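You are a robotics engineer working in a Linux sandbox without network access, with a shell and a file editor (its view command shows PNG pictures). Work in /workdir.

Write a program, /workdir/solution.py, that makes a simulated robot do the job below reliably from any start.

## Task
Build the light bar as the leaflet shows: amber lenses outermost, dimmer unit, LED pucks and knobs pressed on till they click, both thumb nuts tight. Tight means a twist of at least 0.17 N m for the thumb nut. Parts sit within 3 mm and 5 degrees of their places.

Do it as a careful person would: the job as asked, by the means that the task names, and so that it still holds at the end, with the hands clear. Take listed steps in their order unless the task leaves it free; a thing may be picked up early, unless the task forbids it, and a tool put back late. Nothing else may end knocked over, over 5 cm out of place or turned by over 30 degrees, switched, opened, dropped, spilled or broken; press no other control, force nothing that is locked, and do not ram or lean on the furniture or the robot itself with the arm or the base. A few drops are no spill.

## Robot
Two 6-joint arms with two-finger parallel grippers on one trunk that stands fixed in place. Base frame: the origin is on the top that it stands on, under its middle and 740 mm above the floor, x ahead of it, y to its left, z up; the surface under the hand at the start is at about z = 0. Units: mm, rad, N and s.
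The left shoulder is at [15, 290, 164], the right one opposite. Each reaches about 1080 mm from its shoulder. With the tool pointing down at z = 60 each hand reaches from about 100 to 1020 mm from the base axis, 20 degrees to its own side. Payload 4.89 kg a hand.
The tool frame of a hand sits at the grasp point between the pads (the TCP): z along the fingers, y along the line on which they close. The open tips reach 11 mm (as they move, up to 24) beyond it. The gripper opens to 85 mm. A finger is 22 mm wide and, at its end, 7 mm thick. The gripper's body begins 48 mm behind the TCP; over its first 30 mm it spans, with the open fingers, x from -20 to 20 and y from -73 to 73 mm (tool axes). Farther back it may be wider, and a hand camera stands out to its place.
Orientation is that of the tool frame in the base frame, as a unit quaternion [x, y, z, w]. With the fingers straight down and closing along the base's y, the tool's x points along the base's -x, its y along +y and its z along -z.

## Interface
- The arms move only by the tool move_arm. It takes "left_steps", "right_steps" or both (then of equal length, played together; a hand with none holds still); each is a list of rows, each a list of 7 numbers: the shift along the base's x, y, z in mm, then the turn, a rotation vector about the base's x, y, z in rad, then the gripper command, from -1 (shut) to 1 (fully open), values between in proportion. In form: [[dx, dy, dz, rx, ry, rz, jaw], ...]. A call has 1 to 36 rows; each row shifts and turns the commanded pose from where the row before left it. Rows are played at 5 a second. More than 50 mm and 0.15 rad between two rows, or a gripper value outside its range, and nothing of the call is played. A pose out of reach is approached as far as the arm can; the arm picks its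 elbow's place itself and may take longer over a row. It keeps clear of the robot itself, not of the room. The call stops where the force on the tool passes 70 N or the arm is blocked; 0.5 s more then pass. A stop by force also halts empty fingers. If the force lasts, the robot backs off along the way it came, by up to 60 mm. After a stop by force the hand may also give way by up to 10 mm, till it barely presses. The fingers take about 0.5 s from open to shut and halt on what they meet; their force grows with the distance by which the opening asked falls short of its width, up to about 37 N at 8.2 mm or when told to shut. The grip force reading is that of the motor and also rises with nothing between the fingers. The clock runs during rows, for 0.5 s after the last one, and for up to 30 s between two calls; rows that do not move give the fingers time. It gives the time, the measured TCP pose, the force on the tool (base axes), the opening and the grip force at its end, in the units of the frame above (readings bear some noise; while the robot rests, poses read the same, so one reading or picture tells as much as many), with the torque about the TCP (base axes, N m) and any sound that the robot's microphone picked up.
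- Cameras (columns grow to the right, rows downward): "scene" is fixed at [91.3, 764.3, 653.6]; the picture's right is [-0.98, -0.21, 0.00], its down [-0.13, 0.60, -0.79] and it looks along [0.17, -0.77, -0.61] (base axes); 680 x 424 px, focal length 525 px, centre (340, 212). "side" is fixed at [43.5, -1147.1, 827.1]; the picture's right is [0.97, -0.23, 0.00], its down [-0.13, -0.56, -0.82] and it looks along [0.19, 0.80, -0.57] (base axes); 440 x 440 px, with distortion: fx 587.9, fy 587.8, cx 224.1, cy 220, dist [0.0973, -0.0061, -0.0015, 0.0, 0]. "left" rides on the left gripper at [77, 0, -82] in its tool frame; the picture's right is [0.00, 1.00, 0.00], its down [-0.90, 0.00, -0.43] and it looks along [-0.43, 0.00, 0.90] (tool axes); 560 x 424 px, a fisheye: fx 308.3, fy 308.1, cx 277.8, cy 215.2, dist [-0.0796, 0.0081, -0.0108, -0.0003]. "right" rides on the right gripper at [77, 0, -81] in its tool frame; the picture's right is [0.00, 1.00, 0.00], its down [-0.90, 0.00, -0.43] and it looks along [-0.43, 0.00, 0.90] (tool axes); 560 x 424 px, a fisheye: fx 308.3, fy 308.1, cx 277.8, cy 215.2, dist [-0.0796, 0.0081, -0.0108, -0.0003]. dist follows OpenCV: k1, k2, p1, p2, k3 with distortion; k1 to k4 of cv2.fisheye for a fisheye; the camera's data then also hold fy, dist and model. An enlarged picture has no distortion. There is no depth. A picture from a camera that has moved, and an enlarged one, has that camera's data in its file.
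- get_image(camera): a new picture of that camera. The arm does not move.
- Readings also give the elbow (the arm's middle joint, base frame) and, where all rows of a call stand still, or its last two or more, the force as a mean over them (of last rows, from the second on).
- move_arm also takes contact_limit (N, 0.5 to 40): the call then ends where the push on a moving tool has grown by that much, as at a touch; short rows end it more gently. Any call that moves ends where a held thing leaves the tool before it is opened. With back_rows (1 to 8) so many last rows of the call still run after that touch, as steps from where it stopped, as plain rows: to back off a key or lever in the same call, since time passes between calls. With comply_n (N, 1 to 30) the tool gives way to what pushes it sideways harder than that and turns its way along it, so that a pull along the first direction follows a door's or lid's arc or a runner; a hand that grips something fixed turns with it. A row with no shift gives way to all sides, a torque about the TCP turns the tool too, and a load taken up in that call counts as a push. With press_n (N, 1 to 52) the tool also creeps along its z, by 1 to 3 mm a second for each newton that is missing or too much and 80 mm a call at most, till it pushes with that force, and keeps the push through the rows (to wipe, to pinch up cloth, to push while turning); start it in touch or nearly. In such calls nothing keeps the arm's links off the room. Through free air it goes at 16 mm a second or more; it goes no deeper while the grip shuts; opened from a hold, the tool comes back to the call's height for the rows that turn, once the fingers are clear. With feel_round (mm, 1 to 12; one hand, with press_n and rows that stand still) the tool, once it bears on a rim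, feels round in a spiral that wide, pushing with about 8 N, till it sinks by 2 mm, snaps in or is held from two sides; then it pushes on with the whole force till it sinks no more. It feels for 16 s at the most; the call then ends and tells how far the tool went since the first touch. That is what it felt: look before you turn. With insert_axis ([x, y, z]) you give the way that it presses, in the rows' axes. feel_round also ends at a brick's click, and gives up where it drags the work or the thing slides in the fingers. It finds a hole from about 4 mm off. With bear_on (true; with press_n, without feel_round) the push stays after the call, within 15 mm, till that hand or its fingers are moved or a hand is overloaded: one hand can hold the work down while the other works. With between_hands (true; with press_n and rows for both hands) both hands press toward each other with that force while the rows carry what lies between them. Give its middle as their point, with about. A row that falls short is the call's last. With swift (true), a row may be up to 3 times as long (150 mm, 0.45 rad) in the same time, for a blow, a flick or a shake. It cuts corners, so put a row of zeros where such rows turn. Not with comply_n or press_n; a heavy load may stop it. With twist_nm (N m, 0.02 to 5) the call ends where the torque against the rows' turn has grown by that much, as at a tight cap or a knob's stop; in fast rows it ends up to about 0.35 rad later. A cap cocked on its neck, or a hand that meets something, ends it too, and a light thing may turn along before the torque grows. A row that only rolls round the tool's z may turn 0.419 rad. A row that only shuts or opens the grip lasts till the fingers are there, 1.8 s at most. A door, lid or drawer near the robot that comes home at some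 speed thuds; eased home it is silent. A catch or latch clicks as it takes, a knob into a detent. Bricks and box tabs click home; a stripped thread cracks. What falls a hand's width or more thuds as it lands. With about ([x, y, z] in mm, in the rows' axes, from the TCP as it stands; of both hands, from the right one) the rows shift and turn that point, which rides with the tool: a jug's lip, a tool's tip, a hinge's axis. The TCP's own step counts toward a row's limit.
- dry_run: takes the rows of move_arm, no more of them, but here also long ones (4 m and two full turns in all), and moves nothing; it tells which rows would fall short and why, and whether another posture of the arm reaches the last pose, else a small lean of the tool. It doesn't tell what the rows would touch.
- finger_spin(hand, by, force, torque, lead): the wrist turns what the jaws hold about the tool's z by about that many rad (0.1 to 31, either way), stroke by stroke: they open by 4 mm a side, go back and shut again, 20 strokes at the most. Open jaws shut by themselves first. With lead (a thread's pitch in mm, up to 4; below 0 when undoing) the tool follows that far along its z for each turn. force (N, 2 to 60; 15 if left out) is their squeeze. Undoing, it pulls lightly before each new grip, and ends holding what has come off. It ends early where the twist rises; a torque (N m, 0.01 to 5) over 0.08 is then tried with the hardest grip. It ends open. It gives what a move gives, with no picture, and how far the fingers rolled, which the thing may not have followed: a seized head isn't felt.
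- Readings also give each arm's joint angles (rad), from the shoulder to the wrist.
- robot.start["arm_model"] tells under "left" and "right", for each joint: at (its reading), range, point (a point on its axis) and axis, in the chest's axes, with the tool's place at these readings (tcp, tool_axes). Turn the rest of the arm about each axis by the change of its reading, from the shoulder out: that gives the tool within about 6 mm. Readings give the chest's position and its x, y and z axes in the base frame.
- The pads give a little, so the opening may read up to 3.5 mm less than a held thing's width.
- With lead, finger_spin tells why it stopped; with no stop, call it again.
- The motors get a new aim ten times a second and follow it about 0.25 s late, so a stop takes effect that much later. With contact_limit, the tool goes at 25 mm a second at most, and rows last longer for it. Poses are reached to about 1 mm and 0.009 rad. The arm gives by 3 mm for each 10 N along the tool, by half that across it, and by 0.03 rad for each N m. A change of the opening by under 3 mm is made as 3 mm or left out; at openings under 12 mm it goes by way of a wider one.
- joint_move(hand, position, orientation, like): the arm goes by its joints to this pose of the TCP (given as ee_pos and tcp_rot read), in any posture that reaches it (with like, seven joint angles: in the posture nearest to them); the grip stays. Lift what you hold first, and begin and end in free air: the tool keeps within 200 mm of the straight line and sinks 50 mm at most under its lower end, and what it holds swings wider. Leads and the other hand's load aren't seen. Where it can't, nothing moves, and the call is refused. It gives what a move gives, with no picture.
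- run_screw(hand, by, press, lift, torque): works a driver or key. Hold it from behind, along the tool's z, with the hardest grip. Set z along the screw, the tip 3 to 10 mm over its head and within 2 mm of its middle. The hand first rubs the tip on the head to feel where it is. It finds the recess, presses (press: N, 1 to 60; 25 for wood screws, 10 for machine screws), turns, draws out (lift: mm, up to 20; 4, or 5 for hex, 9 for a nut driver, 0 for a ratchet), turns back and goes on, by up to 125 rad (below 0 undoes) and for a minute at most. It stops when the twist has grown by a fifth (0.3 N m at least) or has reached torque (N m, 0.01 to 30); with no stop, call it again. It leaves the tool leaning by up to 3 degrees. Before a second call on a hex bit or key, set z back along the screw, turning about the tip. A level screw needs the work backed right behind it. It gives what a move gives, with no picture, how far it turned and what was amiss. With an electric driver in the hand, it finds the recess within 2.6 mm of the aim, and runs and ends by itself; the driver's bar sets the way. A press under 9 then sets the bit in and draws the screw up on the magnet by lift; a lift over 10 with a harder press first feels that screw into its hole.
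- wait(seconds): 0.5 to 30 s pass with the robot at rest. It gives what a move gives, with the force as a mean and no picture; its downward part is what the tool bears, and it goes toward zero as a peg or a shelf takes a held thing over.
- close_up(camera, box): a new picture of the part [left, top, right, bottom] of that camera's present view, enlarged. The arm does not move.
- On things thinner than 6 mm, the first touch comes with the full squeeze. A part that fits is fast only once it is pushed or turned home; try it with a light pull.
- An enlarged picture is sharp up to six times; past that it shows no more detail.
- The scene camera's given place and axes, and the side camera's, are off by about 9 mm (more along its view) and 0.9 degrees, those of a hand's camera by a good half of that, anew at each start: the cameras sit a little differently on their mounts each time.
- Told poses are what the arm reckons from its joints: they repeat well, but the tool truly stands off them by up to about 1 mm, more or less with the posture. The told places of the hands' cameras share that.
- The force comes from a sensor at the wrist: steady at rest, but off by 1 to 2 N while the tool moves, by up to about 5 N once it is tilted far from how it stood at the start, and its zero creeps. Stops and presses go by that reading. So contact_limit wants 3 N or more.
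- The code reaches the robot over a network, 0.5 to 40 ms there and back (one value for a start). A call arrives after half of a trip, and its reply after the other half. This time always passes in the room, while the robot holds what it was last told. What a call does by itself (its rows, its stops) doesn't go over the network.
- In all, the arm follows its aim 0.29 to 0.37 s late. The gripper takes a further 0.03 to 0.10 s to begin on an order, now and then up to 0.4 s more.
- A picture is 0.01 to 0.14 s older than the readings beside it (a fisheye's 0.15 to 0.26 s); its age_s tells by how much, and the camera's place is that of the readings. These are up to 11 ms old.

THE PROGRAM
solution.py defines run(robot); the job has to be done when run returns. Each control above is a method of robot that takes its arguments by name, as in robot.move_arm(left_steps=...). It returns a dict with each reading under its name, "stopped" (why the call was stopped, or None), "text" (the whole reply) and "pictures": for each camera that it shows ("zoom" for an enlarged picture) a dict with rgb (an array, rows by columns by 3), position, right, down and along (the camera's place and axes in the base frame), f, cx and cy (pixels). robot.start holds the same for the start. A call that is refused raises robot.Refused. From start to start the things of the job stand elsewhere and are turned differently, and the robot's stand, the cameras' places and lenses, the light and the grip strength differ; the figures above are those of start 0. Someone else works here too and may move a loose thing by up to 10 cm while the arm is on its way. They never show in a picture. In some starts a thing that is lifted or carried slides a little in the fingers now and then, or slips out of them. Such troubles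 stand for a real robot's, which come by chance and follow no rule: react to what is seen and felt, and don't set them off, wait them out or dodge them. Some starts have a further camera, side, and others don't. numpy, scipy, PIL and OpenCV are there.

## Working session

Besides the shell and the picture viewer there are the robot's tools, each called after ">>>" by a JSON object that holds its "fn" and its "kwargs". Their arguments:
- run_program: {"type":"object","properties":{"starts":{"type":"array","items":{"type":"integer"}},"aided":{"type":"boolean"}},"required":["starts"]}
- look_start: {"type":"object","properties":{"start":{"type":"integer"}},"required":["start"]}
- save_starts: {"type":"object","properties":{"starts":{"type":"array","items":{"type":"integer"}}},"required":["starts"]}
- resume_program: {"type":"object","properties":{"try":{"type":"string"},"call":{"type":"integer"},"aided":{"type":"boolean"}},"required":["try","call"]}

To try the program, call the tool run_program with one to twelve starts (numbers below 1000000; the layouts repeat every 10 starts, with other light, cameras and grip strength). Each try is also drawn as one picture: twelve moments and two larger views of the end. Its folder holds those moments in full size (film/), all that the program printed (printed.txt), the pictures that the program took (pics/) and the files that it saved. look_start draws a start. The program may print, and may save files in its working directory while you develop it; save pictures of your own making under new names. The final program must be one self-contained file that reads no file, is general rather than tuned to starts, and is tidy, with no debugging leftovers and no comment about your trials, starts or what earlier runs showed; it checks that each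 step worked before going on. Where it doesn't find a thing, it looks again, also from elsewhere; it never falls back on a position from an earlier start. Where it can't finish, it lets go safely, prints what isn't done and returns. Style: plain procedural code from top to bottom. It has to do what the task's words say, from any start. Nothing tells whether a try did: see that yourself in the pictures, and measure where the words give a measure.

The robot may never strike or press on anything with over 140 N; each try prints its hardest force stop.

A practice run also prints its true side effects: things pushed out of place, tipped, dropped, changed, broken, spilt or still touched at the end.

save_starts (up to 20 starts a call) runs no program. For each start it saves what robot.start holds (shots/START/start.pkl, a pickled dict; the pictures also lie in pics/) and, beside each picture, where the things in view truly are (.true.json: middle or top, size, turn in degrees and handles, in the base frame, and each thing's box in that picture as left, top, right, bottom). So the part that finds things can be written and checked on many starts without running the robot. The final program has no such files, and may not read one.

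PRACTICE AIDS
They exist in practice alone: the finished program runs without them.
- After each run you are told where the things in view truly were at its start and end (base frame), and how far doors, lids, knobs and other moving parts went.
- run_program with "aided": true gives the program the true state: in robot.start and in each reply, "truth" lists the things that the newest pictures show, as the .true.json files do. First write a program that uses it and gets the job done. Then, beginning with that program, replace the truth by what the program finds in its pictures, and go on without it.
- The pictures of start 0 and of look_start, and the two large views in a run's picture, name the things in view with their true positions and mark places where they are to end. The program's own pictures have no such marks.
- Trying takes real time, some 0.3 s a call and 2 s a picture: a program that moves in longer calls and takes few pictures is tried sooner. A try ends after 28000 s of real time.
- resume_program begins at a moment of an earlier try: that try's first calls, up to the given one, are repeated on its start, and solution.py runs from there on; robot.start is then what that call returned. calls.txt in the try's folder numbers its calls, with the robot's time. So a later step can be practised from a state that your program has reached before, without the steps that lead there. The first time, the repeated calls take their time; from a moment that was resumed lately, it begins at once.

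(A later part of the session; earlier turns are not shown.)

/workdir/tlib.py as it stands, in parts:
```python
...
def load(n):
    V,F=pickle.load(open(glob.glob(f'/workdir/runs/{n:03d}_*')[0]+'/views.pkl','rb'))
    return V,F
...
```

```bash
cd /workdir && python3 - <<'EOF'
import json,glob,numpy as np,pickle
for s in sorted(glob.glob('shots/*'),key=lambda p:int(p.split('/')[1])):
    T={}
    for f in glob.glob(s+'/pics/*.true.json'):
        d=json.load(open(f))
        for t in (d if isinstance(d,list) else d.get('things',d)):
            T.setdefault(t['name'],t)
    k=T['heat sink']; c=T.get('light bar cover')
    p=np.array(k['centre']); a=np.radians(k['yaw'])
    u=np.array([np.cos(a),np.sin(a)]); u*=np.sign(u[1]) if abs(u[1])>.5 else 1
    st=pickle.load(open(s+'/start.pkl','rb'))
    feet=[np.array(st['arm_model'][h]['point'][0][:2])+st['chest position'][:2] for h in('left','right')]
    print(s,p,k['yaw'],k['foot_top_z'],'L104 %.0f R104 %.0f R141 %.0f'%(np.linalg.norm(p[:2]+104*u-feet[0]),np.linalg.norm(p[:2]-104*u-feet[1]),np.linalg.norm(p[:2]-141*u-feet[1])),c and (c['centre'],c['yaw']),feet[0].round())
    if s.endswith('/0'): print({n:(t['size'],t['foot_top_z']) for n,t in T.items()})
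EOF
```

```text
shots/0 [225. -32.  40.] -97.0 [0.0, 79.0] L104 392 R104 323 R141 289 ([354.0, -39.0, 23.0], -77.0) [ 60. 420.]
{'heat sink': ([312.0, 60.0, 79.0], [0.0, 79.0]), 'reflector cup': ([40.0, 40.0, 34.0], [4.0, 39.0]), 'amber lens': ([38.0, 38.0, 18.0], [4.0, 22.0]), 'opal lens': ([38.0, 38.0, 18.0], [4.0, 22.0]), 'light bar cover': ([308.0, 56.0, 46.0], [0.0, 46.0]), 'spacer sleeve': ([14.0, 14.0, 43.0], [4.0, 47.0]), 'dimmer unit': ([50.0, 36.0, 56.0], [4.0, 60.0]), 'led puck': ([26.0, 26.0, 12.0], [4.0, 17.0])}
shots/1 [197. 114.  40.] -96.0 [0.0, 79.0] L104 251 R104 449 R141 412 ([382.0, 133.0, 23.0], -95.0) [ 60. 420.]
shots/2 [187. -82.  40.] 88.0 [0.0, 79.0] L104 419 R104 265 R141 232 ([356.0, -71.0, 23.0], 70.0) [ 60. 420.]
shots/3 [251. -71.  40.] -96.0 [0.0, 79.0] L104 437 R104 305 R141 273 ([387.0, -102.0, 23.0], -96.0) [ 60. 420.]
shots/4 [229.  11.  40.] -89.0 [0.0, 79.0] L104 348 R104 369 R141 337 ([356.0, 5.0, 23.0], -86.0) [ 60. 420.]
shots/5 [272.  18.  40.] -90.0 [0.0, 79.0] L104 366 R104 396 R141 365 ([412.0, 6.0, 23.0], -113.0) [ 60. 420.]
shots/6 [235. -91.  40.] -88.0 [0.0, 79.0] L104 442 R104 287 R141 260 ([392.0, -77.0, 23.0], -81.0) [ 60. 420.]
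shots/7 [255.  12.  40.] -89.0 [0.0, 79.0] L104 360 R104 382 R141 352 ([429.0, 10.0, 23.0], 100.0) [ 60. 420.]
shots/8 [181. -70.  40.] 117.0 [0.0, 79.0] L104 404 R104 308 R141 291 ([392.0, -32.0, 23.0], -93.0) [ 60. 420.]
shots/9 [227.  21.  40.] -95.0 [0.0, 79.0] L104 344 R104 372 R141 338 ([364.0, 49.0, 23.0], -100.0) [ 60. 420.]
shots/10 [225. -32.  40.] -97.0 [0.0, 79.0] L104 391 R104 323 R141 289 ([354.0, -39.0, 23.0], -77.0) [ 60. 420.]
shots/11 [197. 114.  40.] -96.0 [0.0, 79.0] L104 251 R104 449 R141 412 ([382.0, 133.0, 23.0], -95.0) [ 60. 420.]
shots/12 [187. -82.  40.] 88.0 [0.0, 79.0] L104 419 R104 264 R141 232 ([356.0, -71.0, 23.0], 70.0) [ 60. 420.]
shots/13 [251. -71.  40.] -96.0 [0.0, 79.0] L104 437 R104 305 R141 273 ([387.0, -102.0, 23.0], -96.0) [ 60. 420.]
shots/14 [229.  11.  40.] -89.0 [0.0, 79.0] L104 348 R104 369 R141 337 ([356.0, 5.0, 23.0], -86.0) [ 60. 420.]
shots/15 [272.  18.  40.] -90.0 [0.0, 79.0] L104 366 R104 396 R141 365 ([412.0, 6.0, 23.0], -113.0) [ 60. 420.]
shots/16 [235. -92.  40.] -88.0 [0.0, 79.0] L104 443 R104 286 R141 259 ([392.0, -77.0, 23.0], -81.0) [ 60. 420.]
shots/17 [255.  12.  40.] -89.0 [0.0, 79.0] L104 360 R104 383 R141 352 ([429.0, 10.0, 23.0], 100.0) [ 60. 420.]
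shots/18 [181. -70.  40.] 117.0 [0.0, 79.0] L104 404 R104 308 R141 291 ([392.0, -32.0, 23.0], -93.0) [ 60. 420.]
shots/19 [227.  21.  40.] -95.0 [0.0, 79.0] L104 344 R104 373 R141 338 ([364.0, 49.0, 23.0], -100.0) [ 60. 420.]
```

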